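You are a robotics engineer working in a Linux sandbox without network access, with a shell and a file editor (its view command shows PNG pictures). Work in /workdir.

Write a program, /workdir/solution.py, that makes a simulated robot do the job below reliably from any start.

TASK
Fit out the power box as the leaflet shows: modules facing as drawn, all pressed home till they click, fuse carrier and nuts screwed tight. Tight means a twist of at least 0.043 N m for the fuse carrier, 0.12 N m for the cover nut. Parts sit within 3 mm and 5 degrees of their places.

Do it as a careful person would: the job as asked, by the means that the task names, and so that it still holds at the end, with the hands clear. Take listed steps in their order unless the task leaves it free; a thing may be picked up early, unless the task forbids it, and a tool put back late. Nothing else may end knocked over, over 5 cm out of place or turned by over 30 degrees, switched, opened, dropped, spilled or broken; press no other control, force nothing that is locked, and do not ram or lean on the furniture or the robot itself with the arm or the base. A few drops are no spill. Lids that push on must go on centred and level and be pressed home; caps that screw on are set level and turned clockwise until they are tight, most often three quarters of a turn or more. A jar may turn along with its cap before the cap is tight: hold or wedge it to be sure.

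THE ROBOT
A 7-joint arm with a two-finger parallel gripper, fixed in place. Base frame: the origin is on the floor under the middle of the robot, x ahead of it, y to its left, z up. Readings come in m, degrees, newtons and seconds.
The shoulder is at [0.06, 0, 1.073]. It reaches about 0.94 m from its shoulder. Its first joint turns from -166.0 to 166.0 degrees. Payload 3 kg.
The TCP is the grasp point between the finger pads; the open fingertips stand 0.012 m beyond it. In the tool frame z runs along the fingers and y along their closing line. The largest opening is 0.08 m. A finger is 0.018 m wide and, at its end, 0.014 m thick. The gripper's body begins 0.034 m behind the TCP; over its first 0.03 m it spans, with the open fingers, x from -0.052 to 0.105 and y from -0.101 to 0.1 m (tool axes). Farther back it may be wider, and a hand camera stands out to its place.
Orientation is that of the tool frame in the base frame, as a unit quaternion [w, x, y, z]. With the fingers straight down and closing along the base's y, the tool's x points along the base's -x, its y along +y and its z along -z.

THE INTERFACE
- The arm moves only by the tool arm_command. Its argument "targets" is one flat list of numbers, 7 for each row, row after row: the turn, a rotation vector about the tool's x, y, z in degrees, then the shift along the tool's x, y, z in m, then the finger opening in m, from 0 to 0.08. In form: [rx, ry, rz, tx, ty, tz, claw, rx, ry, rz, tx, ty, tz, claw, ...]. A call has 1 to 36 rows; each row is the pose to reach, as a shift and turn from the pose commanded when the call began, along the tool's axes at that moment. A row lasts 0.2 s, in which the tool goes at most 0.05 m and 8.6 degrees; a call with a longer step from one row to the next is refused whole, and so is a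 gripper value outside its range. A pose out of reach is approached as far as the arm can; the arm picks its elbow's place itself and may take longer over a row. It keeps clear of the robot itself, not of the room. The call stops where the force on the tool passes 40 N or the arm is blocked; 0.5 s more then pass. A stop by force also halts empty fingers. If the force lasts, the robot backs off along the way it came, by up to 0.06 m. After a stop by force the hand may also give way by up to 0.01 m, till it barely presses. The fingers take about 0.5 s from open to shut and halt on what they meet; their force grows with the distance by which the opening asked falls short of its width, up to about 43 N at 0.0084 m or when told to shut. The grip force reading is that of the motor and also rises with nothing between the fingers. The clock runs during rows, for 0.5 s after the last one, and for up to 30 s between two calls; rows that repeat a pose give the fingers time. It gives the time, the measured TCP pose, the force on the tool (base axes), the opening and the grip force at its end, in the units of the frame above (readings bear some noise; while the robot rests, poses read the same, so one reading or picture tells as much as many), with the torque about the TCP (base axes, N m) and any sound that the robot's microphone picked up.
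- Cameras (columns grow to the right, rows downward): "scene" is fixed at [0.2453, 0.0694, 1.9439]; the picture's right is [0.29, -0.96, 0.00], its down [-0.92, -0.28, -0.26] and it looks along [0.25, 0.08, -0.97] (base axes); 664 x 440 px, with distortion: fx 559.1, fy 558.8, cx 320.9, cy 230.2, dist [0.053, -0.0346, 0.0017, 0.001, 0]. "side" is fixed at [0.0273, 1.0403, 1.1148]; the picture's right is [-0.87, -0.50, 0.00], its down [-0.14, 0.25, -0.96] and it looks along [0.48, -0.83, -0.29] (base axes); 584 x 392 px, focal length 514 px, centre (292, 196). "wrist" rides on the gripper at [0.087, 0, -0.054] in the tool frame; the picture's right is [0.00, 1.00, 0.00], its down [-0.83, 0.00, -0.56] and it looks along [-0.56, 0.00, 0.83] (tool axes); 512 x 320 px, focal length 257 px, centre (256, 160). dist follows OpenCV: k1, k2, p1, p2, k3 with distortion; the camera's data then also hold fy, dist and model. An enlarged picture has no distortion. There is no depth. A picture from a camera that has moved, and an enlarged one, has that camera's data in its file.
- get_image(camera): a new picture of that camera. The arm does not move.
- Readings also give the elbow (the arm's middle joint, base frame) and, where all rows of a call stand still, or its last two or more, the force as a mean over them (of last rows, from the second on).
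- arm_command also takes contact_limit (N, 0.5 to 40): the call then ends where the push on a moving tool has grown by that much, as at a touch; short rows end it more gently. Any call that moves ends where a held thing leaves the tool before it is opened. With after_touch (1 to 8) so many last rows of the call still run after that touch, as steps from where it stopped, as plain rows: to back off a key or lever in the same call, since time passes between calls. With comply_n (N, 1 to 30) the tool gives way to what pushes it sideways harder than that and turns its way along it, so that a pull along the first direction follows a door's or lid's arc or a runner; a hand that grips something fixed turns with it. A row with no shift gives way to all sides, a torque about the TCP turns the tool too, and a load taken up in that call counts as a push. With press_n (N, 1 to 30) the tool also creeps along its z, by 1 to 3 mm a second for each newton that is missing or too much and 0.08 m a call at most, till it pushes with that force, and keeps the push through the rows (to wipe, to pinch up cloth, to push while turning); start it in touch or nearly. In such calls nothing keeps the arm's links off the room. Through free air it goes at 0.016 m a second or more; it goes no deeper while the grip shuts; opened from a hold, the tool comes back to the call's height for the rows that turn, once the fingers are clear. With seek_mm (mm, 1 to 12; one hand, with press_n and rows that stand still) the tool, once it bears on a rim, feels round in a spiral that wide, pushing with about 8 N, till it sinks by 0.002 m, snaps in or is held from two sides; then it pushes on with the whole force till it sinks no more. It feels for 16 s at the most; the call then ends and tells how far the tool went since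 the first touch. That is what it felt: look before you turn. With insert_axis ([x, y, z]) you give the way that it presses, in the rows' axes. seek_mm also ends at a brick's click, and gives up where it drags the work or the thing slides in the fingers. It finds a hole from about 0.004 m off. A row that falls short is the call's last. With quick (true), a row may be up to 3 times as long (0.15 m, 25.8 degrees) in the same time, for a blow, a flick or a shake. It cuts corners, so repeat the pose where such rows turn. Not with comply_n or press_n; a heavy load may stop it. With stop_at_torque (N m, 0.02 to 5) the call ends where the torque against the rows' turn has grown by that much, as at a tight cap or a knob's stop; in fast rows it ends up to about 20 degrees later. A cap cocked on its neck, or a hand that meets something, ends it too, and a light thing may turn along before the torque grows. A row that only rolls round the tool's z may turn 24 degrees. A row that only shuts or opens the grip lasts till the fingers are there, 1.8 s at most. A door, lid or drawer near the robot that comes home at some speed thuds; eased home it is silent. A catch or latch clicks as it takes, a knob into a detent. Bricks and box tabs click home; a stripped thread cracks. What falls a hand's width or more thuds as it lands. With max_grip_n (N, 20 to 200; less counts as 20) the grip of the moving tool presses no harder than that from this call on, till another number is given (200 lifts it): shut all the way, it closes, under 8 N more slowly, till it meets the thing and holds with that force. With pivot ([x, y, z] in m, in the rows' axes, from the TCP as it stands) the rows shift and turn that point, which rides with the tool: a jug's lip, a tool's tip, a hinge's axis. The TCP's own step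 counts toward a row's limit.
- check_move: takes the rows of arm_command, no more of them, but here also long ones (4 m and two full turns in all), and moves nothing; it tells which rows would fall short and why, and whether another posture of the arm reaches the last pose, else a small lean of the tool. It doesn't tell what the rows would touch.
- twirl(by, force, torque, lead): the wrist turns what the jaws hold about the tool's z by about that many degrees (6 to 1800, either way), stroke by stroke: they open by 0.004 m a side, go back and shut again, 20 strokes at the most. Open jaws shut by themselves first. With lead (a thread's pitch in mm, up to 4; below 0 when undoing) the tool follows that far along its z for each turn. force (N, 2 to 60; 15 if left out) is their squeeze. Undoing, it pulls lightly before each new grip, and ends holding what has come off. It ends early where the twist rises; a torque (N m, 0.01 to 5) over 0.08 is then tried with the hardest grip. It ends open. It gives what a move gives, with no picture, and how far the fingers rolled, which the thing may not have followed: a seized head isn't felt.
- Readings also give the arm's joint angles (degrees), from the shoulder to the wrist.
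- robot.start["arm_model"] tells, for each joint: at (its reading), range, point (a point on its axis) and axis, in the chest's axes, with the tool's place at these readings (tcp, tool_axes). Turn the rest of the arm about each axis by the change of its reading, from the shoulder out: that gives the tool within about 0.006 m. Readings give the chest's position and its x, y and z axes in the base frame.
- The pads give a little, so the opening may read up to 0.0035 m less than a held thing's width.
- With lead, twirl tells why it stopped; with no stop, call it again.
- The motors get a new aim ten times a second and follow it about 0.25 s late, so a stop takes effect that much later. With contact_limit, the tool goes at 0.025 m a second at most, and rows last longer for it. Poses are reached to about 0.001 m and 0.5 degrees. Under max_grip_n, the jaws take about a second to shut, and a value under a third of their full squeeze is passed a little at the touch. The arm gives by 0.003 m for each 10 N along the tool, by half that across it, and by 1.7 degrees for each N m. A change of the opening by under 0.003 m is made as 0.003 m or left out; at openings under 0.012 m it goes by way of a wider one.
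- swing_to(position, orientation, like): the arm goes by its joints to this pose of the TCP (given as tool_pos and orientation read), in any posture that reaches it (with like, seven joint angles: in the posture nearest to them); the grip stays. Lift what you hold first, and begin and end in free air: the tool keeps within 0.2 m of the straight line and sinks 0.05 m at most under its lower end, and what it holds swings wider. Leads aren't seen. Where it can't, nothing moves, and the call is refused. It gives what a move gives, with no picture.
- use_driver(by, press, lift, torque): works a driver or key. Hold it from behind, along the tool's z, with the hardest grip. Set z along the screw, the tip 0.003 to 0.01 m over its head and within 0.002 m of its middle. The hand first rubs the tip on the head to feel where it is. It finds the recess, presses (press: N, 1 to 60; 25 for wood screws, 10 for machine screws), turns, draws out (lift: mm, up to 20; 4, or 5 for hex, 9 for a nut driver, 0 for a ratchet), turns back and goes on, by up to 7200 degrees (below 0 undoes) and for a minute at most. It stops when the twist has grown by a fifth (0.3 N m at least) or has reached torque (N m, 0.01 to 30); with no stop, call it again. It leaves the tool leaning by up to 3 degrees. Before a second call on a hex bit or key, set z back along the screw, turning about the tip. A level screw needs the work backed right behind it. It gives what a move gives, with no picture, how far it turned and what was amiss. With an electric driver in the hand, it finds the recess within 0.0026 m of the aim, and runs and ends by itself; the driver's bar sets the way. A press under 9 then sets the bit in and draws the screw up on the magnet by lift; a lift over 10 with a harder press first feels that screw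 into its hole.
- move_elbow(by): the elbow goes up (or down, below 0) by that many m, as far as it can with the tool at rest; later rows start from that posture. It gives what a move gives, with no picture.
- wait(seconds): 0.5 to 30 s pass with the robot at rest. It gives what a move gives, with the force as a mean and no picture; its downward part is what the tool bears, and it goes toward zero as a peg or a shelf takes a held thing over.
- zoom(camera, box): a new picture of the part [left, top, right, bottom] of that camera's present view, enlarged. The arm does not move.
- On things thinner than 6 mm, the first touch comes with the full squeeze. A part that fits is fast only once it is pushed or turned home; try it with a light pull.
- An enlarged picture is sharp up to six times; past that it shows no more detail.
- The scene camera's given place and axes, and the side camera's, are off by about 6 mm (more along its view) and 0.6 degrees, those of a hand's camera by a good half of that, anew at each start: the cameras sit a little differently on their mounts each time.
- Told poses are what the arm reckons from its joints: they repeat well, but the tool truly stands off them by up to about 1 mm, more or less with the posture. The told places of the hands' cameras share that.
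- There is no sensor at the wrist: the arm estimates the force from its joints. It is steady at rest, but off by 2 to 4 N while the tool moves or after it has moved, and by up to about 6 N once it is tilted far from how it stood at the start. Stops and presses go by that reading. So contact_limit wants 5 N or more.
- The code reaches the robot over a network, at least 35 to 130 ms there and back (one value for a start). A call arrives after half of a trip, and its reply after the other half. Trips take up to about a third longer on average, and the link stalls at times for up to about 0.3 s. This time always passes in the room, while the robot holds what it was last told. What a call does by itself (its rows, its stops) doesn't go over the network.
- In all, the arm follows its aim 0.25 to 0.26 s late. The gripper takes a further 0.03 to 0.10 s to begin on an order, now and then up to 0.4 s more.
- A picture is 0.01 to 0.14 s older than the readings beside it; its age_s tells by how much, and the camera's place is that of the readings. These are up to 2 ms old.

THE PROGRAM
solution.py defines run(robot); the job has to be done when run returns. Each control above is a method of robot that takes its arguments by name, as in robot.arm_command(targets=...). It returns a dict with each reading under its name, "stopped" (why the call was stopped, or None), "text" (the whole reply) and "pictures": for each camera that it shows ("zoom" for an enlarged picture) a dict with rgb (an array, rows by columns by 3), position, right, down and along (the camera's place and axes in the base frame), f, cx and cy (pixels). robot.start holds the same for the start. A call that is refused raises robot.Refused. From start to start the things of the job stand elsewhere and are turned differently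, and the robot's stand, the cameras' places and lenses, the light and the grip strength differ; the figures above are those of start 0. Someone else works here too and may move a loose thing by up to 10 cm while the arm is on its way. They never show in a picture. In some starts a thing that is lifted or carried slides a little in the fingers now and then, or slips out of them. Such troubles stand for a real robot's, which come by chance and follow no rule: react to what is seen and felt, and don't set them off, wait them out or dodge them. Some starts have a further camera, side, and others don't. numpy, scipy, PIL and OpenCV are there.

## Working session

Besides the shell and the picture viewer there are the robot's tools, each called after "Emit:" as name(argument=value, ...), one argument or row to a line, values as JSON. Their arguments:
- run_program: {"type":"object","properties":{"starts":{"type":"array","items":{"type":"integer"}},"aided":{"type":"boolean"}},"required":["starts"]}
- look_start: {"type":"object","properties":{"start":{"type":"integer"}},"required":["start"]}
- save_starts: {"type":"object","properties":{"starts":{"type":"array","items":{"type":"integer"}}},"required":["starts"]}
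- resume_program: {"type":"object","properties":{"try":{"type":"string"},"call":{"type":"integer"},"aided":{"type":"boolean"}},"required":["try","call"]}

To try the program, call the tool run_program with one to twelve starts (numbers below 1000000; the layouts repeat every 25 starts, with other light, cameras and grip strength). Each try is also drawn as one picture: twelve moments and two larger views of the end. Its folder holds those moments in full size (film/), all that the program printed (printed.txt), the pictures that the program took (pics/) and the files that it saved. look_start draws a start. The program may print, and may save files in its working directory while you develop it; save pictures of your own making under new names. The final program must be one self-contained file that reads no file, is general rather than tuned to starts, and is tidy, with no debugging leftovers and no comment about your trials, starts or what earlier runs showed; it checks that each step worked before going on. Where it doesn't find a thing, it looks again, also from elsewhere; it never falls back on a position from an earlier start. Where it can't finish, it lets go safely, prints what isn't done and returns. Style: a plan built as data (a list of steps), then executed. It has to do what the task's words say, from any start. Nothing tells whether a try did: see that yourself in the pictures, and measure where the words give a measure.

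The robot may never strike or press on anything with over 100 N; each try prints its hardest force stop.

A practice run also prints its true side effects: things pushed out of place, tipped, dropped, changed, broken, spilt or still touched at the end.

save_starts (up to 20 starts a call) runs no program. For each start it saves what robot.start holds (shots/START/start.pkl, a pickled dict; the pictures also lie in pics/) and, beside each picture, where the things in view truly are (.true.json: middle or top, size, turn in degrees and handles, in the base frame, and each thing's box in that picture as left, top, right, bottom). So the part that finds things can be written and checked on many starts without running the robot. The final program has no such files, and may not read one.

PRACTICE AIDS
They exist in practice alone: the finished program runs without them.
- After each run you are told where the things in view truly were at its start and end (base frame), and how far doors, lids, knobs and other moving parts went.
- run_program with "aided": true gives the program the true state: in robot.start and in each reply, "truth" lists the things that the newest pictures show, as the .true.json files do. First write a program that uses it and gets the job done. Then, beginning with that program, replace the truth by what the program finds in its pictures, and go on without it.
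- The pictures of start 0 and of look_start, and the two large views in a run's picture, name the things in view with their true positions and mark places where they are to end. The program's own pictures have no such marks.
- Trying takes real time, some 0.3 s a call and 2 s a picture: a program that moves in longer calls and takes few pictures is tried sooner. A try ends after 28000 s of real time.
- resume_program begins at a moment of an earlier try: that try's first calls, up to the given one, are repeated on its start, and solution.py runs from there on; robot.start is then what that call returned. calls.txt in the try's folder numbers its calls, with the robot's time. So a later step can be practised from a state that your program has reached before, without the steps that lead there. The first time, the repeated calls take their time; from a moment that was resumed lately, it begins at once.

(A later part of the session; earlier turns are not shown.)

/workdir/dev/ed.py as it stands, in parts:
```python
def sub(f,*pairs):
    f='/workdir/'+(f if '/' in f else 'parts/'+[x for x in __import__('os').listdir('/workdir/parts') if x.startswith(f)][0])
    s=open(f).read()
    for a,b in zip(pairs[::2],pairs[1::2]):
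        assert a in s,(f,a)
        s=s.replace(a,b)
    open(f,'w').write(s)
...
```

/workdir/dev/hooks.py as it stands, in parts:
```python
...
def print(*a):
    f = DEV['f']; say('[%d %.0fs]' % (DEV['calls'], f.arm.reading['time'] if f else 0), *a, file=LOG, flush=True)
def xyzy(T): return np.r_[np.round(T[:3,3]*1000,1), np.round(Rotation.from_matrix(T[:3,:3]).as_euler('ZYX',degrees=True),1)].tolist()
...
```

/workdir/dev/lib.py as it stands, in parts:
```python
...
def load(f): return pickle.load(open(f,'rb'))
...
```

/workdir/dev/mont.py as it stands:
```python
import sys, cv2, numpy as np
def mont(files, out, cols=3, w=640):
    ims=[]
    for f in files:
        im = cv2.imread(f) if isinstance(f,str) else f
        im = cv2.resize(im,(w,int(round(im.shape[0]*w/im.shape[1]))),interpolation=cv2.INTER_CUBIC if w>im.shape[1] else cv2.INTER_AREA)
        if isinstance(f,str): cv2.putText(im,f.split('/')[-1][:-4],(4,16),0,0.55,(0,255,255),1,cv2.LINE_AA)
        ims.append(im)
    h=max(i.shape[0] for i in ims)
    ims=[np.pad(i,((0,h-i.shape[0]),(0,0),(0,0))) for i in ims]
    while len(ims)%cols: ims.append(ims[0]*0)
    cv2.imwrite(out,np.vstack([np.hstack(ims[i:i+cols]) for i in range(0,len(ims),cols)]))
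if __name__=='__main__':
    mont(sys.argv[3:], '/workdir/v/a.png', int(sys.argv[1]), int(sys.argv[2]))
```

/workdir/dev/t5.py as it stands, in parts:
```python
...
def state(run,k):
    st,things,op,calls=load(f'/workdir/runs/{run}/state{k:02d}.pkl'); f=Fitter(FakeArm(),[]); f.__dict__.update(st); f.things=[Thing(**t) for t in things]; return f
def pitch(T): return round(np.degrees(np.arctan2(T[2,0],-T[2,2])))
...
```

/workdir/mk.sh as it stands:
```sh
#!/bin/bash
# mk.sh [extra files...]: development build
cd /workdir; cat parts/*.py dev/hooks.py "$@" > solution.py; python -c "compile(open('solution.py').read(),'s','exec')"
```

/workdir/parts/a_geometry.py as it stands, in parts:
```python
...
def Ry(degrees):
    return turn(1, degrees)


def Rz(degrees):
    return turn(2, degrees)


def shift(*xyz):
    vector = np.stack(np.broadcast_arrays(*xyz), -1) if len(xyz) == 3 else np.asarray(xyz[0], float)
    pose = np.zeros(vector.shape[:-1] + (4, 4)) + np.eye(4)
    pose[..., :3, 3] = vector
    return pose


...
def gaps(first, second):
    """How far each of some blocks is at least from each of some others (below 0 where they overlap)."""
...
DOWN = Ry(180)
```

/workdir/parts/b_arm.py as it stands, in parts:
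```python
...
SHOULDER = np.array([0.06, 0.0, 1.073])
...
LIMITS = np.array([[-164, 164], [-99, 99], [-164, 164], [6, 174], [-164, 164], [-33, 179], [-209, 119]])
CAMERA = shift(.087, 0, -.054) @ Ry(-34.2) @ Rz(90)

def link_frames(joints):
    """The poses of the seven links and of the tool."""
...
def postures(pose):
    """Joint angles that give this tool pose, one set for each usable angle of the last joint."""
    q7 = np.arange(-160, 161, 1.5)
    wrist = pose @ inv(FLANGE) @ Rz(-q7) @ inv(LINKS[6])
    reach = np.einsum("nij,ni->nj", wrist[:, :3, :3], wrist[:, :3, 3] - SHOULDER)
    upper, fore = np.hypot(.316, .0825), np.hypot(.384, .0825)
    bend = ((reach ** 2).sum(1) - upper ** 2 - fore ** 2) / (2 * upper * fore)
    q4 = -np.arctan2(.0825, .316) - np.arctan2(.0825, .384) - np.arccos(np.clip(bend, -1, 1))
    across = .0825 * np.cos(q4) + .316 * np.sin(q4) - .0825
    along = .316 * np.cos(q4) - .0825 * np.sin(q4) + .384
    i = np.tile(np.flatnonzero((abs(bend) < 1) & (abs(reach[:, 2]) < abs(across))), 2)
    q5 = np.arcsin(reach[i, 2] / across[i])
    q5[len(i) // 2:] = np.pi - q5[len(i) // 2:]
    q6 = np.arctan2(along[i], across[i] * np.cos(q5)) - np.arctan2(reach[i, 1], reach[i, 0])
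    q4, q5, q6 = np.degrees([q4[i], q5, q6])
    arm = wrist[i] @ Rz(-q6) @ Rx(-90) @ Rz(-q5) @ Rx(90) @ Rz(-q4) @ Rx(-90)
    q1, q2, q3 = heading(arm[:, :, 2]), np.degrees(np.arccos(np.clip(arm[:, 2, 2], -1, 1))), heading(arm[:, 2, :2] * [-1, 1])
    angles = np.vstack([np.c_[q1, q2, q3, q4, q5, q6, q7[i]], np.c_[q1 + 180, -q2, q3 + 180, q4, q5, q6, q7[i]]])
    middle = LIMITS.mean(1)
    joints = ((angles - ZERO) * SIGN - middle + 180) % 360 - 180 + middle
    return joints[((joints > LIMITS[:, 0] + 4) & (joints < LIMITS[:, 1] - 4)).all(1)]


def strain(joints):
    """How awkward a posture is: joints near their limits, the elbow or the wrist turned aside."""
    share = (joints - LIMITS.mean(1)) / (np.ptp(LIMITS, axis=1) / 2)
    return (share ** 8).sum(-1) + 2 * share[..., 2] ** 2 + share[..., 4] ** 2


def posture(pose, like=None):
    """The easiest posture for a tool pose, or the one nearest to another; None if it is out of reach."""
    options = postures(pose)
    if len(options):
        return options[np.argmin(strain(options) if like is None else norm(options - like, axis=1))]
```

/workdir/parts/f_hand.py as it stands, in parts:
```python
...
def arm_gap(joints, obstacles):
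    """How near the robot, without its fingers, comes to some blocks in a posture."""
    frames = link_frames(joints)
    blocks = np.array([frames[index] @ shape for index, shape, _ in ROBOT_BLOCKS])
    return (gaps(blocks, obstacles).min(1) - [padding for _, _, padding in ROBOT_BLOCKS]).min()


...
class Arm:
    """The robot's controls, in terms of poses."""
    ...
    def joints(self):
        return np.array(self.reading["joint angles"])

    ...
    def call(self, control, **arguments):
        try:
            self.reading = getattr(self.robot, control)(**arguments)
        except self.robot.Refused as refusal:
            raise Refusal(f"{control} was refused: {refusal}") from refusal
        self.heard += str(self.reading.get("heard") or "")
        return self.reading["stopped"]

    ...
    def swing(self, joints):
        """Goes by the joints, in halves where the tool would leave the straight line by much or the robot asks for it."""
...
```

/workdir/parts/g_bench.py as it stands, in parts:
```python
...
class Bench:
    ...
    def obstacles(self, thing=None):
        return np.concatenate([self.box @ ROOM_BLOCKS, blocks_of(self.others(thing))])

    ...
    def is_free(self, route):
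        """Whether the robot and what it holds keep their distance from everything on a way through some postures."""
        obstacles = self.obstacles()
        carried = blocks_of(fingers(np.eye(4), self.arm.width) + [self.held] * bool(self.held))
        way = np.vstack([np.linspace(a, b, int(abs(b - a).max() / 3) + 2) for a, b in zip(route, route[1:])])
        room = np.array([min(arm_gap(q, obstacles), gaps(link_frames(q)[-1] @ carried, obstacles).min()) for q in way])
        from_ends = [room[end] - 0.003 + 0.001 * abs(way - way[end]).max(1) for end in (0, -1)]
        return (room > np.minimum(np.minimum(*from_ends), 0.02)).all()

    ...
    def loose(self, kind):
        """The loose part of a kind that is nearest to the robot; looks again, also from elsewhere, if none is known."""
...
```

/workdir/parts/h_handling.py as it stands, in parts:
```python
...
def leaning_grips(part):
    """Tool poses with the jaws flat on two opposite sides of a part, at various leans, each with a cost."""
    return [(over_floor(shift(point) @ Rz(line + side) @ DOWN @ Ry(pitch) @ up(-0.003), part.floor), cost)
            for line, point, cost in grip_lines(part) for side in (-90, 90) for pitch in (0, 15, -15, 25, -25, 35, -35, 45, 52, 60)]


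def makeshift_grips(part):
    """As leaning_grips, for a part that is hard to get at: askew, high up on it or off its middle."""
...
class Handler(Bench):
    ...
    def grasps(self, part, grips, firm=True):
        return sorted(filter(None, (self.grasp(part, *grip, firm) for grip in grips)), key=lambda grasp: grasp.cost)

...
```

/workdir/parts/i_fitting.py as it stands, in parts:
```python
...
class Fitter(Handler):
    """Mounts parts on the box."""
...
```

```bash
cd /workdir; cat dev/lib.py; cat dev/t5.py; cat dev/ed.py; ls runs/024_start24 | grep -v "^[op][0-9]" ; sed -n 570,582p runs/024_start24/calls.txt | cut -c1-250; awk -v a=560 -v b=580 '{n=substr($1,2)+0} n>=a && n<=b' runs/024_start24/log.txt | cut -c1-200
```

```text
import glob, json, pickle, sys, time, os
for f in sorted(glob.glob('/workdir/parts/*.py')): exec(compile(open(f).read(), f, 'exec'))
sys.path.insert(0,'/workdir/dev')
from mont import mont
np.set_printoptions(suppress=True, linewidth=200, precision=3)
def load(f): return pickle.load(open(f,'rb'))
def draw(view, items, scale=1, screens=(), text=''):
    im = cv2.resize(np.uint8(view.rgb[:,:,::-1]), None, fx=scale, fy=scale, interpolation=cv2.INTER_CUBIC)
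    for solids, pose in items:
        px = outline(solids, pose, view, screens)[1]
        for p in (px+0.5)*scale-0.5: cv2.circle(im, tuple(np.round(p*16).astype(int)), 16, (255,0,255), -1, cv2.LINE_AA, 4)
    cv2.putText(im,text,(4,24),0,.9,(0,255,255),2)
    return im
def xyzy(T): return np.r_[np.round(T[:3,3]*1000,1), np.round(Rotation.from_matrix(T[:3,:3]).as_euler('ZYX',degrees=True),1)].tolist()
def short(n): return {'cover plate':'cover','dimmer knob':'knob','lamp lens':'lens'}.get(n,n.replace(' module',''))
exec(open('/workdir/dev/lib.py').read())
class FakeArm:
    def __init__(s): s.pose=shift(.4,0,1)@DOWN; s.width=.08; s.joints=posture(s.pose)
def state(run,k):
    st,things,op,calls=load(f'/workdir/runs/{run}/state{k:02d}.pkl'); f=Fitter(FakeArm(),[]); f.__dict__.update(st); f.things=[Thing(**t) for t in things]; return f
def pitch(T): return round(np.degrees(np.arctan2(T[2,0],-T[2,2])))
if __name__=='__main__':
    f=state('017_start1',13); p=f.loose('carrier'); p.pose=shift(p.pose[:3,3])@Rz(heading(p.pose[:,2]))@Ry(p.tilt)
    t=time.time(); g,r=f.regrasp(p); print(g.width,g.opening,pitch(g.tool),g.cost,xyzy(inv(f.box)@r),time.time()-t)
    p.pose=r; t=time.time(); g=f.final_grasp(p,f.box@PLAN[13].place); print(g.width,pitch(g.tool),g.cost,time.time()-t)
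def sub(f,*pairs):
    f='/workdir/'+(f if '/' in f else 'parts/'+[x for x in __import__('os').listdir('/workdir/parts') if x.startswith(f)][0])
    s=open(f).read()
    for a,b in zip(pairs[::2],pairs[1::2]):
        assert a in s,(f,a)
        s=s.replace(a,b)
    open(f,'w').write(s)
def between(f,a,b,new):
    f='/workdir/'+(f if '/' in f else 'parts/'+[x for x in __import__('os').listdir('/workdir/parts') if x.startswith(f)][0])
    s=open(f).read(); i=s.index(a); j=s.index(b,i+1) if b else len(s)
    open(f,'w').write(s[:i]+new+s[j:])
calls.txt
film
film.png
log.txt
pics
printed.txt
solution.py
state00.pkl
state01.pkl
state02.pkl
state03.pkl
state04.pkl
state05.pkl
state06.pkl
state07.pkl
state08.pkl
state09.pkl
state10.pkl
state11.pkl
state12.pkl
state13.pkl
570 967.5 s zoom
571 970.6 s arm_command
572 973.2 s arm_command
573 974.3 s arm_command
574 975.9 s arm_command
575 978.7 s swing_to
576 981.8 s swing_to
577 984.1 s swing_to
578 985.6 s swing_to
579 986.9 s swing_to
580 987.8 s arm_command
581 987.9 s zoom
582 991.9 s swing_to
[560 950s]    box seen [-0.2, 0.1, 0.1, 0.0, 0.0, 0.0]
[561 954s]    touch short by 12.8 [ 1.2  2.1 -0.7]
[562 956s]    press 15  [ 0.3 -0.1 -5.9] [-5.1  0.8 13.1]
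[563 958s]      > arm_command  | snap
[563 958s]    press 22  [ 0.1 -0.1 -6. ] [-3.5  1.5 16. ]
[568 963s]    box seen [-0.1, 0.4, 0.2, 0.1, -0.0, -0.1]
[568 963s]   CONFIRM data 6403 gain 100 [-0.3  0.1 -0.4] [0.3 0.2 0.2]
[568 963s] STEP 13 carrier real 1468
[569 967s]      odd swing [ -1.2   8.5   3.3 138.8  -1.1  32.5 -86.7] [-15.2  17.2 -15.7 134.  -34.9  51.4 -37. ] [-14.2  17.3 -16.7 134.  -34.6  51.5 -37.2] 4.5
[570 967s]    saw carrier 856 [401.4, -190.1, -37.3, -143.5, 90.0, 92.7] 
[572 973s]    touch short by -0.5 [-0.5  1.4 -2.8]
[574 976s]   picked carrier width 14.6 of 16.0 pitch 35 cost 1.8
[579 987s]      SWING FAILED [ 122.7   61.  -109.8  136.1   22.6   41.3   27.8] [ 133.    65.2 -117.3  138.1   26.4   37.6   33.5] swing_to was refused: it found no way there; nothing moved
[579 987s]      SWING FAILED [ 112.8   55.9 -102.5  134.3   18.3   44.4   22.6] [ 133.    65.2 -117.3  138.1   26.4   37.6   33.5] swing_to was refused: it found no way there; nothing moved
[579 987s]      SWING FAILED [ 92.6  46.6 -87.7 130.6  10.2  51.3  11.9] [ 133.    65.2 -117.3  138.1   26.4   37.6   33.5] swing_to was refused: it found no way there; nothing moved
[579 987s]      SWING FAILED [ 52.3  29.8 -58.3 123.2  -3.8  64.8 -11.1] [ 133.    65.2 -117.3  138.1   26.4   37.6   33.5] swing_to was refused: it found no way there; nothing moved
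[579 987s]      SWING FAILED [-24.7  -2.5  -3.2 108.6 -30.2  91.6 -57.9] [ 133.    65.2 -117.3  138.1   26.4   37.6   33.5] swing_to was refused: it found no way there; nothing moved
[579 987s] carrier, try 1: swing_to was refused: it found no way there; nothing moved
[579 987s]   WITHDRAW carrier 0.0146 [-28.5, -35.0, 366.8, -107.7, 46.0, -159.9]
```

View /workdir/start0/pics/000_side.png

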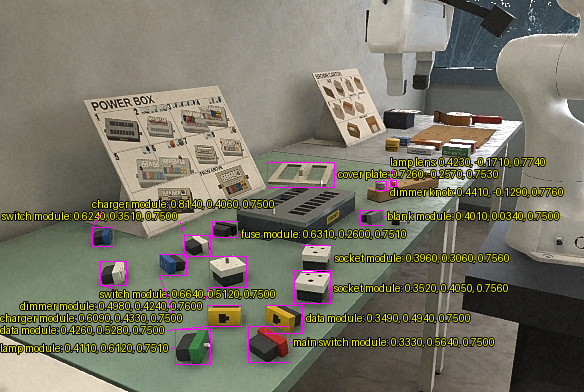

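```bash
cd /workdir; cat > dev/t8.py <<'E'
exec(open('/workdir/dev/lib.py').read())
for q in [[149.9,40.8,-107.1,151.8,12.7,13.3,-136],[136,42.1,-95.2,145.8,3.2,8.9,-125.3],[142.9,39.4,-85.9,142.8,15.1,30.2,59.4],[134.7,37.5,-79,140.6,14.8,33.9,58.3],[137.7,63.6,-117.1,136.3,19,40.6,42.5],[130.4,59.2,-109.2,135,20,43.2,44],[133,65.2,-117.3,138.1,26.4,37.6,33.5],[132.6,63.6,-102.8,147.7,32.5,23.8,39.5],[120.3,56.1,-89.4,141.9,26.7,32.8,35.7]]:
    F=link_frames(np.array(q)); print(q,'elbow',F[3][:3,3],'wrist',F[5][:3,3],'tool',F[7][:3,3], 'z',F[7][:3,2], 'strain %.2f'%strain(np.array(q)), 'best', posture(F[7]).round(), '%.2f'%strain(posture(F[7])))
E
python dev/t8.py; grep -h "odd swing" runs/024_*/log.txt | wc -l;  grep -h "odd swing" runs/024_*/log.txt | cut -c1-220 | head -30
```

```text
[149.9, 40.8, -107.1, 151.8, 12.7, 13.3, -136] elbow [-0.063  0.163  1.328] wrist [0.277 0.246 1.15 ] tool [0.474 0.281 1.047] z [ 0.697 -0.097 -0.711] strain 1.48 best [ 33. -14.   5. 146. -67.  32. -80.] 0.21
[136, 42.1, -95.2, 145.8, 3.2, 8.9, -125.3] elbow [-0.031  0.202  1.312] wrist [0.31  0.266 1.128] tool [0.508 0.307 1.03 ] z [ 0.748 -0.13  -0.65 ] strain 0.97 best [ 19.  -5.  20. 139. -76.  35. -72.] 0.26
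[142.9, 39.4, -85.9, 142.8, 15.1, 30.2, 59.4] elbow [-0.054  0.189  1.313] wrist [0.242 0.338 1.102] tool [0.398 0.361 0.942] z [ 0.487 -0.21  -0.848] strain 0.95 best [ 89.   2. -35. 140. -49.  42. 104.] 0.67
[134.7, 37.5, -79, 140.6, 14.8, 33.9, 58.3] elbow [-0.027  0.203  1.314] wrist [0.26  0.342 1.085] tool [0.401 0.348 0.909] z [ 0.389 -0.278 -0.878] strain 0.73 best [ 71.   7. -19. 138. -41.  42.  98.] 0.44
[137.7, 63.6, -117.1, 136.3, 19, 40.6, 42.5] elbow [-0.088  0.234  1.247] wrist [0.302 0.27  1.282] tool [0.511 0.216 1.217] z [ 0.708 -0.418 -0.57 ] strain 1.39 best [-30. -46.  55. 137. -12.  39.  65.] 0.29
[130.4, 59.2, -109.2, 135, 20, 43.2, 44] elbow [-0.048  0.247  1.258] wrist [0.344 0.267 1.242] tool [0.535 0.198 1.145] z [ 0.576 -0.469 -0.67 ] strain 1.13 best [-38. -38.  63. 135. -13.  42.  68.] 0.37
[133, 65.2, -117.3, 138.1, 26.4, 37.6, 33.5] elbow [-0.071  0.248  1.24 ] wrist [0.32  0.243 1.275] tool [0.527 0.178 1.218] z [ 0.709 -0.418 -0.568] strain 1.35 best [-29. -43.  51. 139. -18.  36.  65.] 0.26
[132.6, 63.6, -102.8, 147.7, 32.5, 23.8, 39.5] elbow [-0.067  0.257  1.23 ] wrist [0.319 0.233 1.16 ] tool [0.527 0.177 1.097] z [ 0.709 -0.41  -0.574] strain 1.12 best [-41. -48.  68. 149.  -7.  20.  68.] 0.47
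[120.3, 56.1, -89.4, 141.9, 26.7, 32.8, 35.7] elbow [-0.001  0.268  1.249] wrist [0.364 0.242 1.106] tool [0.535 0.166 0.982] z [ 0.45  -0.502 -0.739] strain 0.75 best [ 45.  -1. -15. 138. -59.  50.  95.] 0.44
201
[23 36s]      odd swing [-32.6  -7.4   1.9  99.2  -6.5 100.  -31.1] [ 10.5 -17.8   1.7 109.7   3.4 101.3  12.5] [ 10.2 -17.8   2.  109.7   3.5 101.4  12.4] 14.4
[37 74s]      odd swing [ 10.2 -17.8   2.  109.7   3.5 101.4  12.4] [42.4 10.   3.6 78.2  7.9 99.9 47. ] [ 42.2  10.2   4.   77.8   7.6 100.2  47.3] 37.9
[42 84s]      odd swing [ 42.2  10.2   4.   77.8   7.6 100.2  47.3] [ 47.2   6.8  -4.8 146.5   1.3  26.7  24.5] [ 44.3   6.9  -2.1 146.5   1.1  26.6  24.6] 10.7
[199 316s]      odd swing [  2.5  12.3   0.9 133.    0.7  34.9 -87.2] [ 37.6  36.6 -10.2 100.  -18.6  57.8 -49. ] [ 36.4  36.6  -8.8  99.8 -19.6  58.1 -48.1] 5.8
[246 396s]      odd swing [ 23.1   6.3  -1.  141.8   0.6  31.5 -68.1] [ 27.9  -9.1  -5.6 126.3  -0.7  62.4 -67. ] [ 27.9  -9.2  -5.6 126.3  -0.8  62.4 -67. ] 3.4
[298 486s]      odd swing [-31.7  -7.7   1.1  99.5  -6.3  99.5 -30.9] [ 10.5 -17.8   1.7 109.7   3.4 101.3  12.5] [  9.8 -17.8   2.2 109.6   3.7 101.4  12.5] 10.6
[303 493s]      odd swing [  9.8 -17.8   2.2 109.6   3.7 101.4  12.5] [42.4 10.   3.6 78.2  7.9 99.9 47. ] [ 42.6  10.3   3.5  77.7   7.8 100.3  47.1] 7.4
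[308 502s]      odd swing [ 42.6  10.3   3.5  77.7   7.8 100.3  47.1] [ 59.8  32.4   4.1 119.    0.2   3.7  -5.5] [ 58.8  32.4   5.  119.2  -0.8   3.5  -5. ] 9.0
[419 675s]      odd swing [  8.2   3.1   3.1 146.7  -0.7  30.1 -77.5] [ 79.8  46.3 -54.9 100.  -24.1  31.4 -89.5] [ 78.4  45.1 -53.2  99.7 -27.   32.  -87.5] 8.1
[464 753s]      odd swing [-27.3  -7.6  -2.8  99.5  -7.1  99.7 -30.3] [ 10.5 -17.8   1.7 109.7   3.4 101.3  12.5] [  9.8 -17.9   2.4 109.8   3.4 101.2  12.7] 10.5
[469 761s]      odd swing [  9.8 -17.9   2.4 109.8   3.4 101.2  12.7] [42.4 10.   3.6 78.2  7.9 99.9 47. ] [ 43.3  10.3   2.8  77.7   7.8 100.4  47.2] 7.4
[570 907s]      odd swing [ 14.5   1.6 -12.  148.4   1.4  29.8 -88.4] [ 20.9   3.2 -10.6 152.7  -8.4  58.7  -7. ] [ 19.9   3.1  -9.6 152.8  -8.5  58.6  -6.8] 5.0
[670 1122s]      odd swing [ 11.9   6.2  -2.2 139.2   1.   34.5 -80.9] [ -79.1   -0.6   41.4  153.7    0.9   26.8 -128.5] [ -40.8   -0.5    3.   153.7    0.1   26.7 -128.1] 9.3
[24 39s]      odd swing [ 28.9   1.  -18.5  89.7  -7.2 100.1 -35.2] [ 49.  -16.4   1.  108.3   1.4 101.5   5. ] [ 47.2 -16.4   2.4 108.2   1.8 101.4   4.6] 18.0
[35 68s]      odd swing [ 47.2 -16.4   2.4 108.2   1.8 101.4   4.6] [ 82.5  11.5   4.   76.2   8.2 102.3  42.5] [ 80.   11.5   7.   76.2   7.5 102.3  43.1] 28.5
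[40 78s]      odd swing [ 80.   11.5   7.   76.2   7.5 102.3  43.1] [ 71.3  25.8  -2.2 116.    1.6  38.2  33.5] [ 70.6  25.7  -1.5 116.2   1.2  38.   33.6] 10.6
[64 113s]      odd swing [ 83.5  17.9 -26.6 126.9  13.4  37.8  92.1] [ 70.1   6.5   5.5 150.8  36.8  23.9  68. ] [ 70.    6.3   5.7 150.9  36.5  23.9  68.3] 5.5
[143 248s]      odd swing [ 45.8  14.9   3.7 129.4  -1.5  35.7 -84.6] [87.3 52.9  1.6 71.  -1.5 56.1 18.5] [87.4 52.9  1.5 70.9 -1.7 56.2 18.6] 7.6
[304 487s]      odd swing [ 51.    5.5   6.2 143.   -1.   31.5 -77.5] [ 63.    1.9 -10.1 151.9   0.2  41.3  -1. ] [ 50.4   1.9   2.3 151.7  -0.6  41.5  -0.5] 12.2
[317 519s]      odd swing [ 79.3  18.9   3.2 127.3 -19.6  44.1 -41.6] [132.8  24.  -43.2 147.2  22.2  -3.6  23. ] [132.3  23.9 -42.9 147.5  20.8  -4.1  24.5] 4.4
[462 748s]      odd swing [ 42.    4.1   4.  145.1  -0.1  30.7 -88.9] [ 65.7   4.5   1.7 153.4 -78.8  25.9 -47.5] [ 57.7   4.5   9.8 153.3 -79.   26.7 -47.6] 13.3
[507 834s]      odd swing [ 63.9   4.4 -20.2 144.8   1.6  31.5  87.2] [ 56.1  42.3  -5.9  87.5  -4.4  74.1 -17.5] [ 54.2  42.3  -3.5  87.3  -6.   74.3 -16.8] 5.5
[652 1132s]      odd swing [ 48.9   7.9  -0.8 137.1   1.3  35.1 -88.1] [  16.1   -4.7    2.7  159.1    0.5   25.6 -116.5] [  17.    -4.8    1.7  159.2    1.    25.5 -117. ] 7.8
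[24 40s]      odd swing [-27.   -4.    3.8  95.3  -5.  100.9 -23. ] [  9.9  -7.    6.2  98.6   4.7 101.3  17. ] [  6.5  -7.1   9.4  98.7   4.9 101.2  16.7] 18.8
[36 71s]      odd swing [  6.5  -7.1   9.4  98.7   4.9 101.2  16.7] [51.5  8.9 -7.2 79.1  6.5 97.4 45.5] [49.2  9.  -4.5 79.   6.1 97.5 45.7] 30.9
[41 83s]      odd swing [49.2  9.  -4.5 79.   6.1 97.5 45.7] [ 21.2  -2.9  -5.  160.1  -0.6  22.8  -8.5] [ 30.9  -3.1 -14.9 160.1  -1.8  22.9  -7.6] 11.6
[65 119s]      odd swing [ 18.9  24.5   1.9 113.9  -0.6  41.5 -68.4] [ 62.2   9.3 -30.8 148.1 132.7  15.7  38. ] [ 64.3   9.4 -32.8 148.2 132.3  16.   38.6] 7.2
[79 147s]      odd swing [-36.   28.3  -1.6 111.8 -11.6  62.8 -19.2] [ 25.7  34.9 -56.8 137.8  16.   15.8  62. ] [ 25.9  35.1 -56.8 137.7  16.6  15.9  61.5] 5.2
[135 233s]      odd swing [ 11.6  21.4   3.  118.9  -1.2  39.5 -74.4] [ 38.1  23.6   0.6 123.5  -0.5  32.9 -52. ] [ 36.6  23.6   2.1 123.3  -1.7  33.2 -51. ] 5.4
[144 253s]      odd swing [ 34.8  17.6   4.2 123.5  -2.1  39.2 -51. ] [-33.5  -3.8   9.9  95.1  -4.7 101.1 -23.5] [-32.9  -3.8   9.4  95.   -4.7 101.2 -23.6] 4.5
```

View /workdir/runs/024_start24/film.png

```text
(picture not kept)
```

```bash
cd /workdir; cat > dev/x1.py <<'E'
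def dev_run(robot):
    f = Fitter(Arm(robot), []); arm = f.arm
    rng = np.random.default_rng(int(abs(arm.joints[0])*10))
    home = posture(shift(.45,0,1.2) @ DOWN); arm.swing(home)
    n = 0
    while n < 70:
        pose = shift(rng.uniform(.3,.6), rng.uniform(-.35,.35), rng.uniform(1.1,1.3)) @ Rz(rng.uniform(-180,180)) @ DOWN @ Ry(rng.uniform(-50,50))
        P = postures(pose)
        if not len(P): continue
        q = P[rng.integers(len(P))]; F = link_frames(q)
        if F[3][0,3] > 0.03 or F[3][2,3] < 1.15 or min(F[5][2,3], F[6][2,3]) < 1.1: continue
        n += 1
        try:
            st = arm.call("swing_to", position=pose[:3,3].tolist(), like=q.tolist(), orientation=np.roll(Rotation.from_matrix(pose[:3,:3]).as_quat(),1).tolist())
            print('OK  ', q.round(), F[3][:3,3]*1000, 'got', arm.joints.round(), np.array(arm.reading['elbow'])*1000, st)
            arm.swing(home)
        except Trouble as e:
            print('FAIL', q.round(), F[3][:3,3]*1000, str(e)[20:70])
E
./mk.sh dev/x1.py
```

```text
(no output)
```

Emit:
run_program(
  starts=[24],
)

```text
start 24: the program ran to its end; ended at 431 s after 149 calls; force stops 0; side effects: none; picture: runs/025_start24/film.png
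truly, at the start (base frame, m): cover plate middle [0.623, -0.205, 0.753], turned -86.0 degrees; socket module middle [0.557, 0.355, 0.756], turned -171.0 degrees; switch module middle [0.562, 0.643, 0.75], turned 39.0 degrees; socket module middle [0.503, 0.469, 0.756], turned 135.0 degrees; switch module middle [0.462, 0.037, 0.75], turned 147.0 degrees; dimmer module middle [0.717, 0.571, 0.76], turned -48.0 degrees; fuse module middle [0.511, 0.284, 0.751], turned -91.0 degrees; blank module middle [0.801, 0.31, 0.75], turned -161.0 degrees; main switch module middle [0.776, 0.479, 0.75], turned -151.0 degrees; lamp module middle [0.699, 0.246, 0.751], turned -140.0 degrees; charger module middle [0.423, 0.372, 0.75], turned 125.0 degrees; charger module middle [0.625, 0.327, 0.75], turned 125.0 degrees; data module middle [0.413, 0.272, 0.75], turned 145.0 degrees; data module middle [0.658, 0.414, 0.75], turned -109.0 degrees; dimmer knob middle [0.393, -0.048, 0.776], turned -153.0 degrees; lamp lens middle [0.413, -0.088, 0.774], turned -153.0 degrees
truly, at the end (base frame, m): cover plate middle [0.623, -0.205, 0.753], turned -86.0 degrees; socket module middle [0.557, 0.355, 0.756], turned -171.0 degrees; switch module middle [0.562, 0.643, 0.75], turned 39.0 degrees; socket module middle [0.503, 0.469, 0.756], turned 135.0 degrees; switch module middle [0.462, 0.037, 0.75], turned 147.0 degrees; dimmer module middle [0.717, 0.571, 0.76], turned -48.0 degrees; fuse module middle [0.511, 0.284, 0.751], turned -91.0 degrees; blank module middle [0.801, 0.31, 0.75], turned -161.0 degrees; main switch module middle [0.776, 0.479, 0.75], turned -151.0 degrees; lamp module middle [0.699, 0.246, 0.751], turned -140.0 degrees; charger module middle [0.423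, 0.372, 0.75], turned 125.0 degrees; charger module middle [0.625, 0.327, 0.75], turned 125.0 degrees; data module middle [0.413, 0.272, 0.75], turned 145.0 degrees; data module middle [0.658, 0.414, 0.75], turned -109.0 degrees; dimmer knob middle [0.393, -0.048, 0.776], turned -153.0 degrees; lamp lens middle [0.413, -0.088, 0.774], turned -153.0 degrees
```

```bash
cd /workdir; sed 's/\[ */[/g; s/  */ /g' runs/025_start24/log.txt | grep -E "OK|FAIL" | cut -d' ' -f3- | sort | cut -c1-150
```

```text
FAIL [-19. -52. 37. 136. -17. 77. 77.] [-121. 115.6 1319.1] : it found no way there; nothing moved
FAIL [-21. -51. -4. 145. -16. 46. -160.] [-123.3 64.1 1335.6] : it found no way there; nothing moved
FAIL [-24. -66. 48. 144. 15. 66. -130.] [-158. 163.4 1253.1] : it found no way there; nothing moved
FAIL [-24. -69. 39. 143. 82. 88. 104.] [-169.8 156.3 1244.6] : it found no way there; nothing moved
FAIL [-26. -57. 11. 140. 7. 96. -100.] [-131.5 113.1 1312.2] : it found no way there; nothing moved
FAIL [-45. -54. 34. 139. 53. 97. -103.] [-61.1 185.1 1313.3] : it found no way there; nothing moved
FAIL [-46. -77. 59. 138. 63. 61. -7.] [-95.2 265.3 1183.4] : it found no way there; nothing moved
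FAIL [-53. -57. 7. 147. 26. 89. 94.] [-64.3 183.2 1313. ] : it found no way there; nothing moved
FAIL [-54. -79. 36. 150. 24. 71. -158.] [-77.4 268.9 1197.4] : it found no way there; nothing moved
FAIL [-56. -82. 38. 146. 24. 75. -156.] [-69.2 279.2 1182.7] : it found no way there; nothing moved
FAIL [-70. -77. 56. 117. 61. 113. 106.] [20.5 303.2 1187.7] : it found no way there; nothing moved
FAIL [-74. -79. 30. 153. 34. 71. -187.] [15.9 295.9 1204. ] : it found no way there; nothing moved
FAIL [145. 62. -148. 133. 24. 108. -43.] [-114.7 177.8 1284. ] : it found no way there; nothing moved
FAIL [151. 45. -112. 129. 3. 72. 90.] [-80.3 165.3 1317.3] : it found no way there; nothing moved
FAIL [154. 61. -153. 139. 28. 103. -136.] [-137.5 139.8 1292.4] : it found no way there; nothing moved
FAIL [159. 47. -153. 141. 16. 65. -169.] [-93.9 100. 1343.1] : it found no way there; nothing moved
FAIL [159. 54. -132. 132. 25. 82. -126.] [-126.8 136.6 1303.4] : it found no way there; nothing moved
FAIL [3. -73. 48. 154. 27. 47. -156.] [-228.8 45.3 1218.6] : it found no way there; nothing moved
OK [-0. -40. 32. 136. 46. 77. -85.] [-90.8 44. 1359.3] got [2. -39. 30. 136. 44. 76. -84.] [-87. 34.9 1362.1] None
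OK [-1. -24. -32. 111. -20. 84. 50.] [-7.7 -43.4 1389.5] got [-0. -24. -32. 111. -20. 84. 50.] [-8. -43.7 1389.1] None
OK [-10. -34. -22. 133. -27. 65. -133.] [-55. -10.6 1378.5] got [-9. -34. -23. 133. -28. 65. -132.] [-56.9 -13.9 1377.9] None
OK [-106. 69. 147. 129. -38. 121. -22.] [28.5 -272.6 1250.1] got [-105. 70. 146. 129. -38. 122. -21.] [35. -276. 1245.9] None
OK [-11. -25. -10. 144. 31. 52. 96.] [-2.3 -3. 1393.6] got [-12. -25. -9. 144. 31. 52. 96.] [-2. -0. 1394.] None
OK [-123. 41. 155. 150. -24. 24. -170.] [8.7 -143.6 1361.8] got [-118. 42. 151. 150. -31. 26. -166.] [21.1 -157.1 1356.9] None
OK [-128. 48. 140. 142. -8. 80. 86.] [-17.2 -183.5 1331.9] got [-126. 50. 138. 142. -10. 81. 88.] [-12. -194.1 1325.1] None
OK [-128. 59. 126. 135. -26. 97. -110.] [-39.9 -235.6 1275.9] got [-126. 62. 125. 134. -28. 99. -108.] [-35.1 -249.1 1262. ] None
OK [-129. 46. 140. 140. -27. 83. 18.] [-14.9 -175.1 1338.3] got [-126. 48. 138. 139. -29. 84. 21.] [-8.2 -189.9 1330. ] None
OK [-133. 50. 143. 147. -36. 76. -102.] [-40.7 -179.6 1326.5] got [-128. 53. 140. 146. -39. 79. -99.] [-30. -200.9 1314. ] None
OK [-140. 67. 137. 151. -17. 64. -44.] [-107.9 -215.1 1252.4] got [-138. 68. 136. 151. -19. 65. -42.] [-103.2 -225.9 1243.9] None
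OK [-141. 46. 157. 157. -24. 35. -170.] [-53.5 -134.6 1348.1] got [-135. 48. 151. 156. -31. 37. -165.] [-41.9 -159. 1338.9] None
OK [-142. 76. 118. 154. -64. 50. -172.] [-129.9 -240.6 1185.8] got [-141. 78. 117. 154. -66. 51. -171.] [-129.1 -244.9 1177.8] None
OK [-2. -30. 6. 128. -6. 74. -132.] [-27.1 11.5 1387.6] got [1. -30. 4. 128. -7. 74. -130.] [-27. 3.9 1387.8] None
OK [-26. -32. 22. 138. 8. 71. 70.] [-18.5 73.6 1381.4] got [-25. -32. 22. 138. 7. 71. 70.] [-18.1 71.2 1381.9] None
OK [-28. -33. 11. 149. -32. 45. -109.] [-25.6 63.8 1381.7] got [-28. -33. 11. 149. -32. 45. -109.] [-26. 64.1 1382.1] None
OK [-3. -33. 9. 131. 0. 57. 11.] [-43.2 18.6 1382.3] got [-3. -33. 9. 131. -0. 57. 11.] [-41.8 18. 1382.9] None
OK [-31. -29. -17. 147. 42. 28. 112.] [-25.4 23. 1387.4] got [-32. -29. -15. 147. 43. 29. 110.] [-22.8 25.9 1387.9] None
OK [-35. -49. 10. 139. -6. 91. -86.] [-82.9 116.9 1342.4] got [-36. -49. 11. 138. -6. 91. -87.] [-80. 121.1 1341.8] None
OK [-4. -35. -35. 138. -22. 32. -178.] [-70.7 -37.4 1370. ] got [-3. -36. -36. 138. -23. 33. -177.] [-73.9 -41.2 1368. ] None
OK [-46. -40. 64. 122. 51. 33. -199.] [-9.8 179.3 1336.9] got [-42. -36. 62. 123. 44. 30. -195.] [-6.1 160. 1350.1] None
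OK [-48. -32. 71. 136. 68. 22. -44.] [21.9 158.9 1355.8] got [-48. -32. 71. 136. 68. 22. -45.] [22.1 157.8 1356.1] None
OK [-5. -69. -17. 152. -30. 63. -157.] [-208.1 1.2 1259.6] got [-4. -69. -18. 151. -31. 63. -156.] [-209. -6.2 1258. ] None
OK [-51. -69. 65. 124. 21. 112. -73.] [-58.5 266.7 1219.6] got [-48. -64. 66. 125. 18. 110. -69.] [-61.1 250.2 1244. ] None
OK [-56. -59. 41. 122. 32. 119. -196.] [-30.2 228.6 1288.1] got [-48. -54. 39. 123. 29. 115. -190.] [-47.8 198.8 1308.9] None
OK [-57. -69. 34. 156. 49. 84. 107.] [-47. 252.3 1250.6] got [-62. -72. 36. 156. 52. 87. 105.] [-30.9 266.9 1237. ] None
OK [-65. -65. 44. 124. 36. 103. -138.] [2.5 261.1 1260.6] got [-62. -63. 44. 124. 34. 101. -135.] [-6.1 251. 1272.1] None
OK [-67. -57. 57. 124. 59. 103. 59.] [28.7 249.6 1281.3] got [-64. -54. 57. 124. 57. 100. 61.] [21.9 235. 1297.1] None
OK [-70. -77. 56. 117. 61. 113. 106.] [20.5 303.2 1187.7] got [-67. -74. 57. 117. 59. 110. 107.] [11.9 294.9 1205. ] None
OK [10. -20. -7. 133. -3. 68. -49.] [28.3 -16. 1397.7] got [12. -20. -8. 132. -4. 69. -48.] [29. -19.1 1397.9] None
OK [127. 46. -119. 122. 38. 107. -4.] [-1.8 204.3 1320.2] got [126. 47. -119. 122. 38. 108. -4.] [-1. 208.1 1318. ] None
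OK [129. 31. -158. 123. 3. 62. -160.] [21.1 96.1 1382.7] got [125. 32. -155. 123. 5. 62. -162.] [27.2 107. 1380. ] None
OK [129. 44. -100. 126. -5. 46. -104.] [-9. 212.8 1311. ] got [130. 43. -101. 126. -7. 46. -103.] [-7. 208. 1316.] None
OK [13. -41. 22. 129. 14. 72. -178.] [-90.5 -3.1 1362.8] got [16. -40. 20. 129. 12. 72. -176.] [-84.1 -12.9 1366.1] None
OK [131. 30. -103. 121. 1. 51. -116.] [26.8 158.7 1356.5] got [132. 29. -104. 121. -1. 51. -115.] [28. 154.9 1359. ] None
OK [132. 51. -147. 150. 3. 71. -103.] [-41.5 179.8 1326. ] got [129. 52. -145. 150. 5. 71. -105.] [-36. 192. 1319.1] None
OK [133. 47. -150. 147. 25. 67. -19.] [-34.9 159.5 1341.8] got [129. 48. -147. 147. 28. 69. -22.] [-26.1 176.1 1334.1] None
OK [135. 47. -116. 128. 37. 68. 18.] [-31.6 198.1 1316. ] got [134. 48. -116. 128. 39. 69. 17.] [-31.8 202.9 1312. ] None
OK [17. -23. -18. 136. 22. 36. -48.] [20.8 -38.2 1395. ] got [16. -22. -16. 136. 22. 37. -48.] [21. -35. 1394.9] None
OK [20. -26. -43. 132. -26. 58. -146.] [2.7 -81.4 1384. ] got [20. -25. -43. 132. -25. 58. -147.] [3. -80.2 1384. ] None
OK [25. -68. -39. 159. -56. 48. 32.] [-161.8 -159.5 1252. ] got [22. -66. -37. 159. -53. 46. 30.] [-164.2 -146.1 1261. ] None
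OK [37. -29. -36. 131. -58. 93. -62.] [16.2 -94.3 1382.6] got [34. -27. -34. 131. -56. 92. -63.] [16.2 -86. 1385. ] None
OK [38. -40. -3. 154. -20. 57. -114.] [-48. -88.5 1368.2] got [39. -40. -4. 154. -21. 57. -113.] [-45.1 -92.2 1368. ] None
OK [39. -41. -26. 154. -49. 35. -130.] [-34.8 -121.9 1360.8] got [38. -41. -25. 154. -49. 35. -130.] [-36.1 -119.9 1361.4] None
OK [41. -48. -39. 136. -16. 85. 95.] [-52.5 -165. 1331.4] got [40. -48. -38. 136. -16. 85. 95.] [-52.9 -163.8 1332.1] None
OK [43. -52. -37. 140. 9. 98. 76.] [-60.9 -178.2 1318.6] got [41. -52. -36. 140. 10. 98. 74.] [-63. -172. 1322.1] None
OK [49. -50. 3. 161. -34. 28. 48.] [-65.3 -139. 1340.7] got [49. -50. 3. 161. -34. 28. 48.] [-67.1 -138.2 1340.9] None
OK [60. -39. -5. 142. -7. 56. 10.] [-0.7 -120.2 1370.5] got [58. -39. -4. 142. -6. 56. 9.] [-4.9 -117.1 1371. ] None
OK [60. -81. -40. 129. -66. 106. 50.] [-47.5 -288.1 1183. ] got [30. -58. -39. 133. -45. 80. 35.] [-119. -161. 1294.1] None
OK [63. -53. -16. 138. -43. 124. -49.] [-11.7 -194.2 1325.6] got [60. -52. -15. 139. -42. 122. -51.] [-21.9 -186. 1328.9] None
OK [7. -60. -29. 147. -61. 65. -120.] [-171.5 -67.5 1293.2] got [5. -60. -28. 147. -61. 64. -120.] [-170.1 -60. 1296. ] None
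OK [9. -44. -21. 127. -16. 96. 114.] [-98.4 -55.2 1353.2] got [9. -44. -21. 127. -16. 96. 114.] [-97. -53.2 1354. ] None
OK [9. -61. -3. 155. -14. 84. 82.] [-172. -42.8 1298.8] got [9. -61. -3. 155. -14. 84. 81.] [-172. -41. 1299.9] None
SWING FAILED [-56.2 -65.7 50.4 119.2 49.4 103.6 95.2] [-50.2 -62.9 42.8 120.4 43.9 102.4 80.5] swing_to was refused: it found no way there; nothing mo
SWING FAILED [-67.3 -73.6 57.4 117.2 58.7 109.6 107.2] [-33. -52.1 28.2 123.5 29.1 95.2 53.9] swing_to was refused: it found no way there; nothing mov
SWING FAILED [-67.3 -73.6 57.4 117.2 58.7 109.6 107.2] [-50.2 -62.9 42.8 120.4 43.9 102.4 80.5] swing_to was refused: it found no way there; nothing m
SWING FAILED [-67.3 -73.6 57.4 117.2 58.7 109.6 107.2] [1.3 -30.7 -1. 129.9 -0.5 80.8 0.5] swing_to was refused: it found no way there; nothing moved
```

```bash
cd /workdir; python - <<'E'
exec(open('dev/ed.py').read())
sub('b','''    return joints[((joints > LIMITS[:, 0] + 4) & (joints < LIMITS[:, 1] - 4)).all(1)]
''','''    elbow_ahead = np.tile(SHOULDER[0] + arm[:, 0, :3] @ [.0825, 0, .316], 2) > REAR + 0.015
    return joints[elbow_ahead & ((joints > LIMITS[:, 0] + 4) & (joints < LIMITS[:, 1] - 4)).all(1)]
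''','''CAMERA = shift(.087''','''REAR = -0.045       # the robot doesn't let its elbow go everywhere behind this x
CAMERA = shift(.087''')
sub('g','''        room = np.array([min(arm_gap(q, obstacles), gaps(link_frames(q)[-1] @ carried, obstacles).min()) for q in way])
''','''        if min(link_frames(q)[3, 0, 3] for q in way) < min(REAR, link_frames(way[0])[3, 0, 3]):
            return False
        room = np.array([min(arm_gap(q, obstacles), gaps(link_frames(q)[-1] @ carried, obstacles).min()) for q in way])
''')
E
cat > dev/t8.py <<'E'
exec(open('/workdir/dev/t5.py').read().split("if __name__")[0])
import pickle
print({tuple(np.round(pickle.load(open(f,'rb'))['arm_model'][0]['point'] if isinstance(pickle.load(open(f,'rb'))['arm_model'],list) else pickle.load(open(f,'rb'))['chest position'],3)) for f in glob.glob('/workdir/shots/*/start.pkl')})
f=state('024_start16',10); p=f.loose('charger'); print(xyzy(inv(f.box)@p.pose), norm((p.middle-SHOULDER)[:2]))
for t in f.things: print(t.kind, xyzy(inv(f.box)@t.pose))
print(len(f.grasps(p,leaning_grips(p))))
G=f.grasps(p,makeshift_grips(p),firm=False)
for g in G[:10]:
    print(round(g.cost,1),pitch(g.tool),g.above.round(), 'gap', arm_gap(g.above,f.obstacles(p)), arm_gap(posture(g.tool),f.obstacles(p)))
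E
python dev/t8.py; awk -v a=425 -v b=470 '{n=substr($1,2)+0} n>=a && n<=b' runs/024_start16/log.txt | cut -c1-200
```

```text
{(np.float64(-0.0), np.float64(0.0), np.float64(1.073))}
[-280.7, 268.5, -33.7, 72.7, 80.9, 0.2] 0.8841442612209999
box [-0.0, 0.0, 0.0, -0.0, 0.0, 0.0]
leaflet [40.0, 145.0, -45.0, 6.0, 0.0, 60.1]
easel [40.0, 145.0, -45.0, 6.0, 0.0, 0.1]
socket [-69.0, 39.0, 0.0, -0.0, 0.0, 0.0]
switch [-34.5, 39.0, 0.0, -0.0, 0.0, 0.0]
socket [-0.0, 39.0, 0.0, -0.0, 0.0, 0.0]
switch [34.5, 39.0, 0.0, -0.0, 0.0, 0.0]
dimmer [69.0, 39.0, 0.0, -0.0, 0.0, 0.0]
cover [389.2, -2.6, -45.0, 163.9, -0.0, -0.0]
rack [329.5, -176.8, -17.0, -170.1, -0.0, -0.1]
nut [418.0, -161.5, -17.0, 90.1, -0.0, 0.0]
nut [373.6, -169.4, -17.0, 90.1, -0.1, 0.0]
lens [285.2, -184.5, -17.0, 90.1, -0.0, 0.0]
knob [240.9, -192.2, -17.0, 90.1, -0.1, 0.0]
carrier [193.3, 68.8, -37.0, 127.3, 89.9, 65.2]
data [-417.5, -156.6, -34.1, 137.4, -81.0, -0.4]
data [-252.9, 67.9, -34.0, 145.3, -80.9, -0.8]
charger [-280.7, 268.5, -33.7, 72.7, 80.9, 0.2]
fuse [-80.5, -39.0, 0.0, 180.0, 0.0, 0.0]
blank [-57.5, -39.0, 0.0, 180.0, 0.0, 0.0]
main switch [-34.5, -39.0, 0.0, -0.0, 0.0, 0.0]
lamp [-11.5, -39.0, 0.0, 180.0, 0.0, 0.0]
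charger [11.5, -39.0, 0.0, 180.0, 0.0, 0.0]
0
4.0 42 [  35.   69.  -13.   54.  -32.   28. -114.] gap 0.0022089524712005683 0.01015839389022322
4.3 52 [ 37.  70. -18.  55. -47.  24. -97.] gap 0.0017978875230553228 0.0031496411422179127
4.6 52 [ 38.  69. -19.  58. -48.  22. -94.] gap 0.0033591189432518077 0.0004053975184821158
4.8 52 [ 37.  67. -18.  58. -50.  23. -94.] gap 0.0024990492750365835 0.009030563770238666
4.8 42 [  36.   68.  -15.   55.  -29.   28. -115.] gap 0.0014471158196924273 0.0093965572387153
6.1 60 [ 39.  68. -21.  58. -67.  23. -76.] gap 0.003264391152056182 -0.0007989933005543822
6.5 52 [ 46.  74. -33.  53. -26.  30. -98.] gap 0.011955596248780457 -0.0016514424628024937
7.8 60 [ 38.  70. -21.  55. -64.  23. -79.] gap 0.002701490419249778 -0.002864483580131902
[425 701s]    saw charger 4417 [-225.2, -150.7, -25.0, -170.1, -0.0, -0.1] 
[427 704s]    saw charger 4920 [-225.2, -151.0, -25.0, -170.4, -0.0, -0.0] 
[429 708s]    touch short by 0.1 [-0.6  1.4 -0.5]
[431 712s]   picked charger width 44.0 of 45.0 pitch -0 cost 0.3
[433 713s]    in hand [-0.7, -0.6, 13.8, 180.0, 0.2, 179.6] moved [-0.4  0.5  0.1] [ 0.2  0.1 -0.1] gain 159
[435 715s]    in hand [-0.8, -0.4, 14.0, 179.9, 0.5, 179.6] moved [-0.1 -0.2  0.2] [-0.   0.3 -0.1] gain 148
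[436 715s]    box seen [-0.2, -0.1, 0.2, 0.0, -0.1, 0.0]
[437 718s]    touch short by 13.4 [-0.5  0.1 -0.6]
[438 720s]    press 15  [-0.1 -0.2 -6.8] [-5.7 -0.9 16. ]
[439 722s]      > arm_command  | snap
[439 722s]    press 22  [ 0.1 -0.1 -6. ] [-7.5 -0.7 18.2]
[445 729s]    box seen [-0.1, 0.0, 0.1, 0.0, -0.0, -0.0]
[445 729s]   CONFIRM charger 6019 gain 134 [ 0.2 -0.2 -0.3] [-0.1  0.3  0.1]
[445 729s] STEP 10 charger real 1174
[445 729s] charger, try 1: there is no free way to a pose
[445 729s]   WITHDRAW None 0.0519 [11.3, -39.4, 104.4, -0.0, 0.2, 179.7]
[449 739s]    saw cover 28696 [388.9, -2.5, -45.0, 164.1, -0.0, -0.0] 
[449 739s]    saw rack 37090 [329.4, -176.8, -17.0, -170.1, -0.0, -0.1] 
[450 739s]    saw nut 1047 [417.8, -161.3, -17.0, 90.1, -0.1, 0.0] 
[451 739s]    saw nut 1098 [373.7, -169.6, -17.0, 90.1, -0.0, 0.0] 
[452 739s]    saw lens 774 [285.1, -184.4, -17.0, 90.1, -0.0, 0.0] 
[453 739s]    saw knob 1029 [240.7, -192.2, -17.0, 89.9, -0.0, 0.0] 
[454 739s]    saw nut -32 [17.1, 82.7, -36.2, 114.2, 89.9, 24.0] REJECTED
[455 739s]    saw carrier 890 [193.2, 69.0, -37.0, 157.1, 89.9, 94.8] 
[456 739s]    saw knob 47 [8.4, 78.2, -33.2, 108.7, 89.9, 15.3] REJECTED
[457 754s]      odd swing [-32.4   0.2   4.7  90.4  -6.1 101.  -28.1] [ 17.3  -9.4  -5.2 101.2   2.  101.2  12.5] [ 15.8  -9.3  -3.9 101.1   2.2 101.2  12.5] 15.2
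[459 754s]    saw data 9170 [-417.4, -156.6, -34.1, 137.4, -81.0, -0.6] 
[460 754s]    saw data 7660 [-252.6, 67.8, -34.0, 145.4, -80.9, -0.9] 
[461 754s]    saw lens -327 [31.8, 138.4, -38.1, 111.2, 89.9, 20.3] REJECTED
[462 754s]    saw nut -30 [42.0, 81.7, -36.2, 114.2, 89.9, 34.0] REJECTED
[463 754s]    saw charger 2911 [-280.2, 268.5, -33.7, -106.6, -80.9, -0.6] 
[464 754s]    saw carrier -74 [-45.8, 87.5, -36.9, 114.2, 89.9, -46.0] REJECTED
[465 754s]    saw knob 18 [-37.5, 84.3, -44.9, 90.1, -0.1, 0.0] REJECTED
[466 770s]      odd swing [ 15.8  -9.3  -3.9 101.1   2.2 101.2  12.5] [38.2 10.4  5.1 77.3  5.7 99.2 44. ] [37.3 10.5  6.2 77.3  5.4 99.1 44.1] 16.6
[468 770s]    saw lens -456 [44.8, 143.6, -44.9, 90.1, -0.1, 0.0] REJECTED
[468 770s] SURVEY () missing []
[468 770s] STEP 10 charger real 1255
[468 770s] charger, try 2: there is no free way to a pose
[468 770s]   WITHDRAW None 0.0799 [-311.5, -122.7, 467.2, -89.8, -9.3, 180.0]
```

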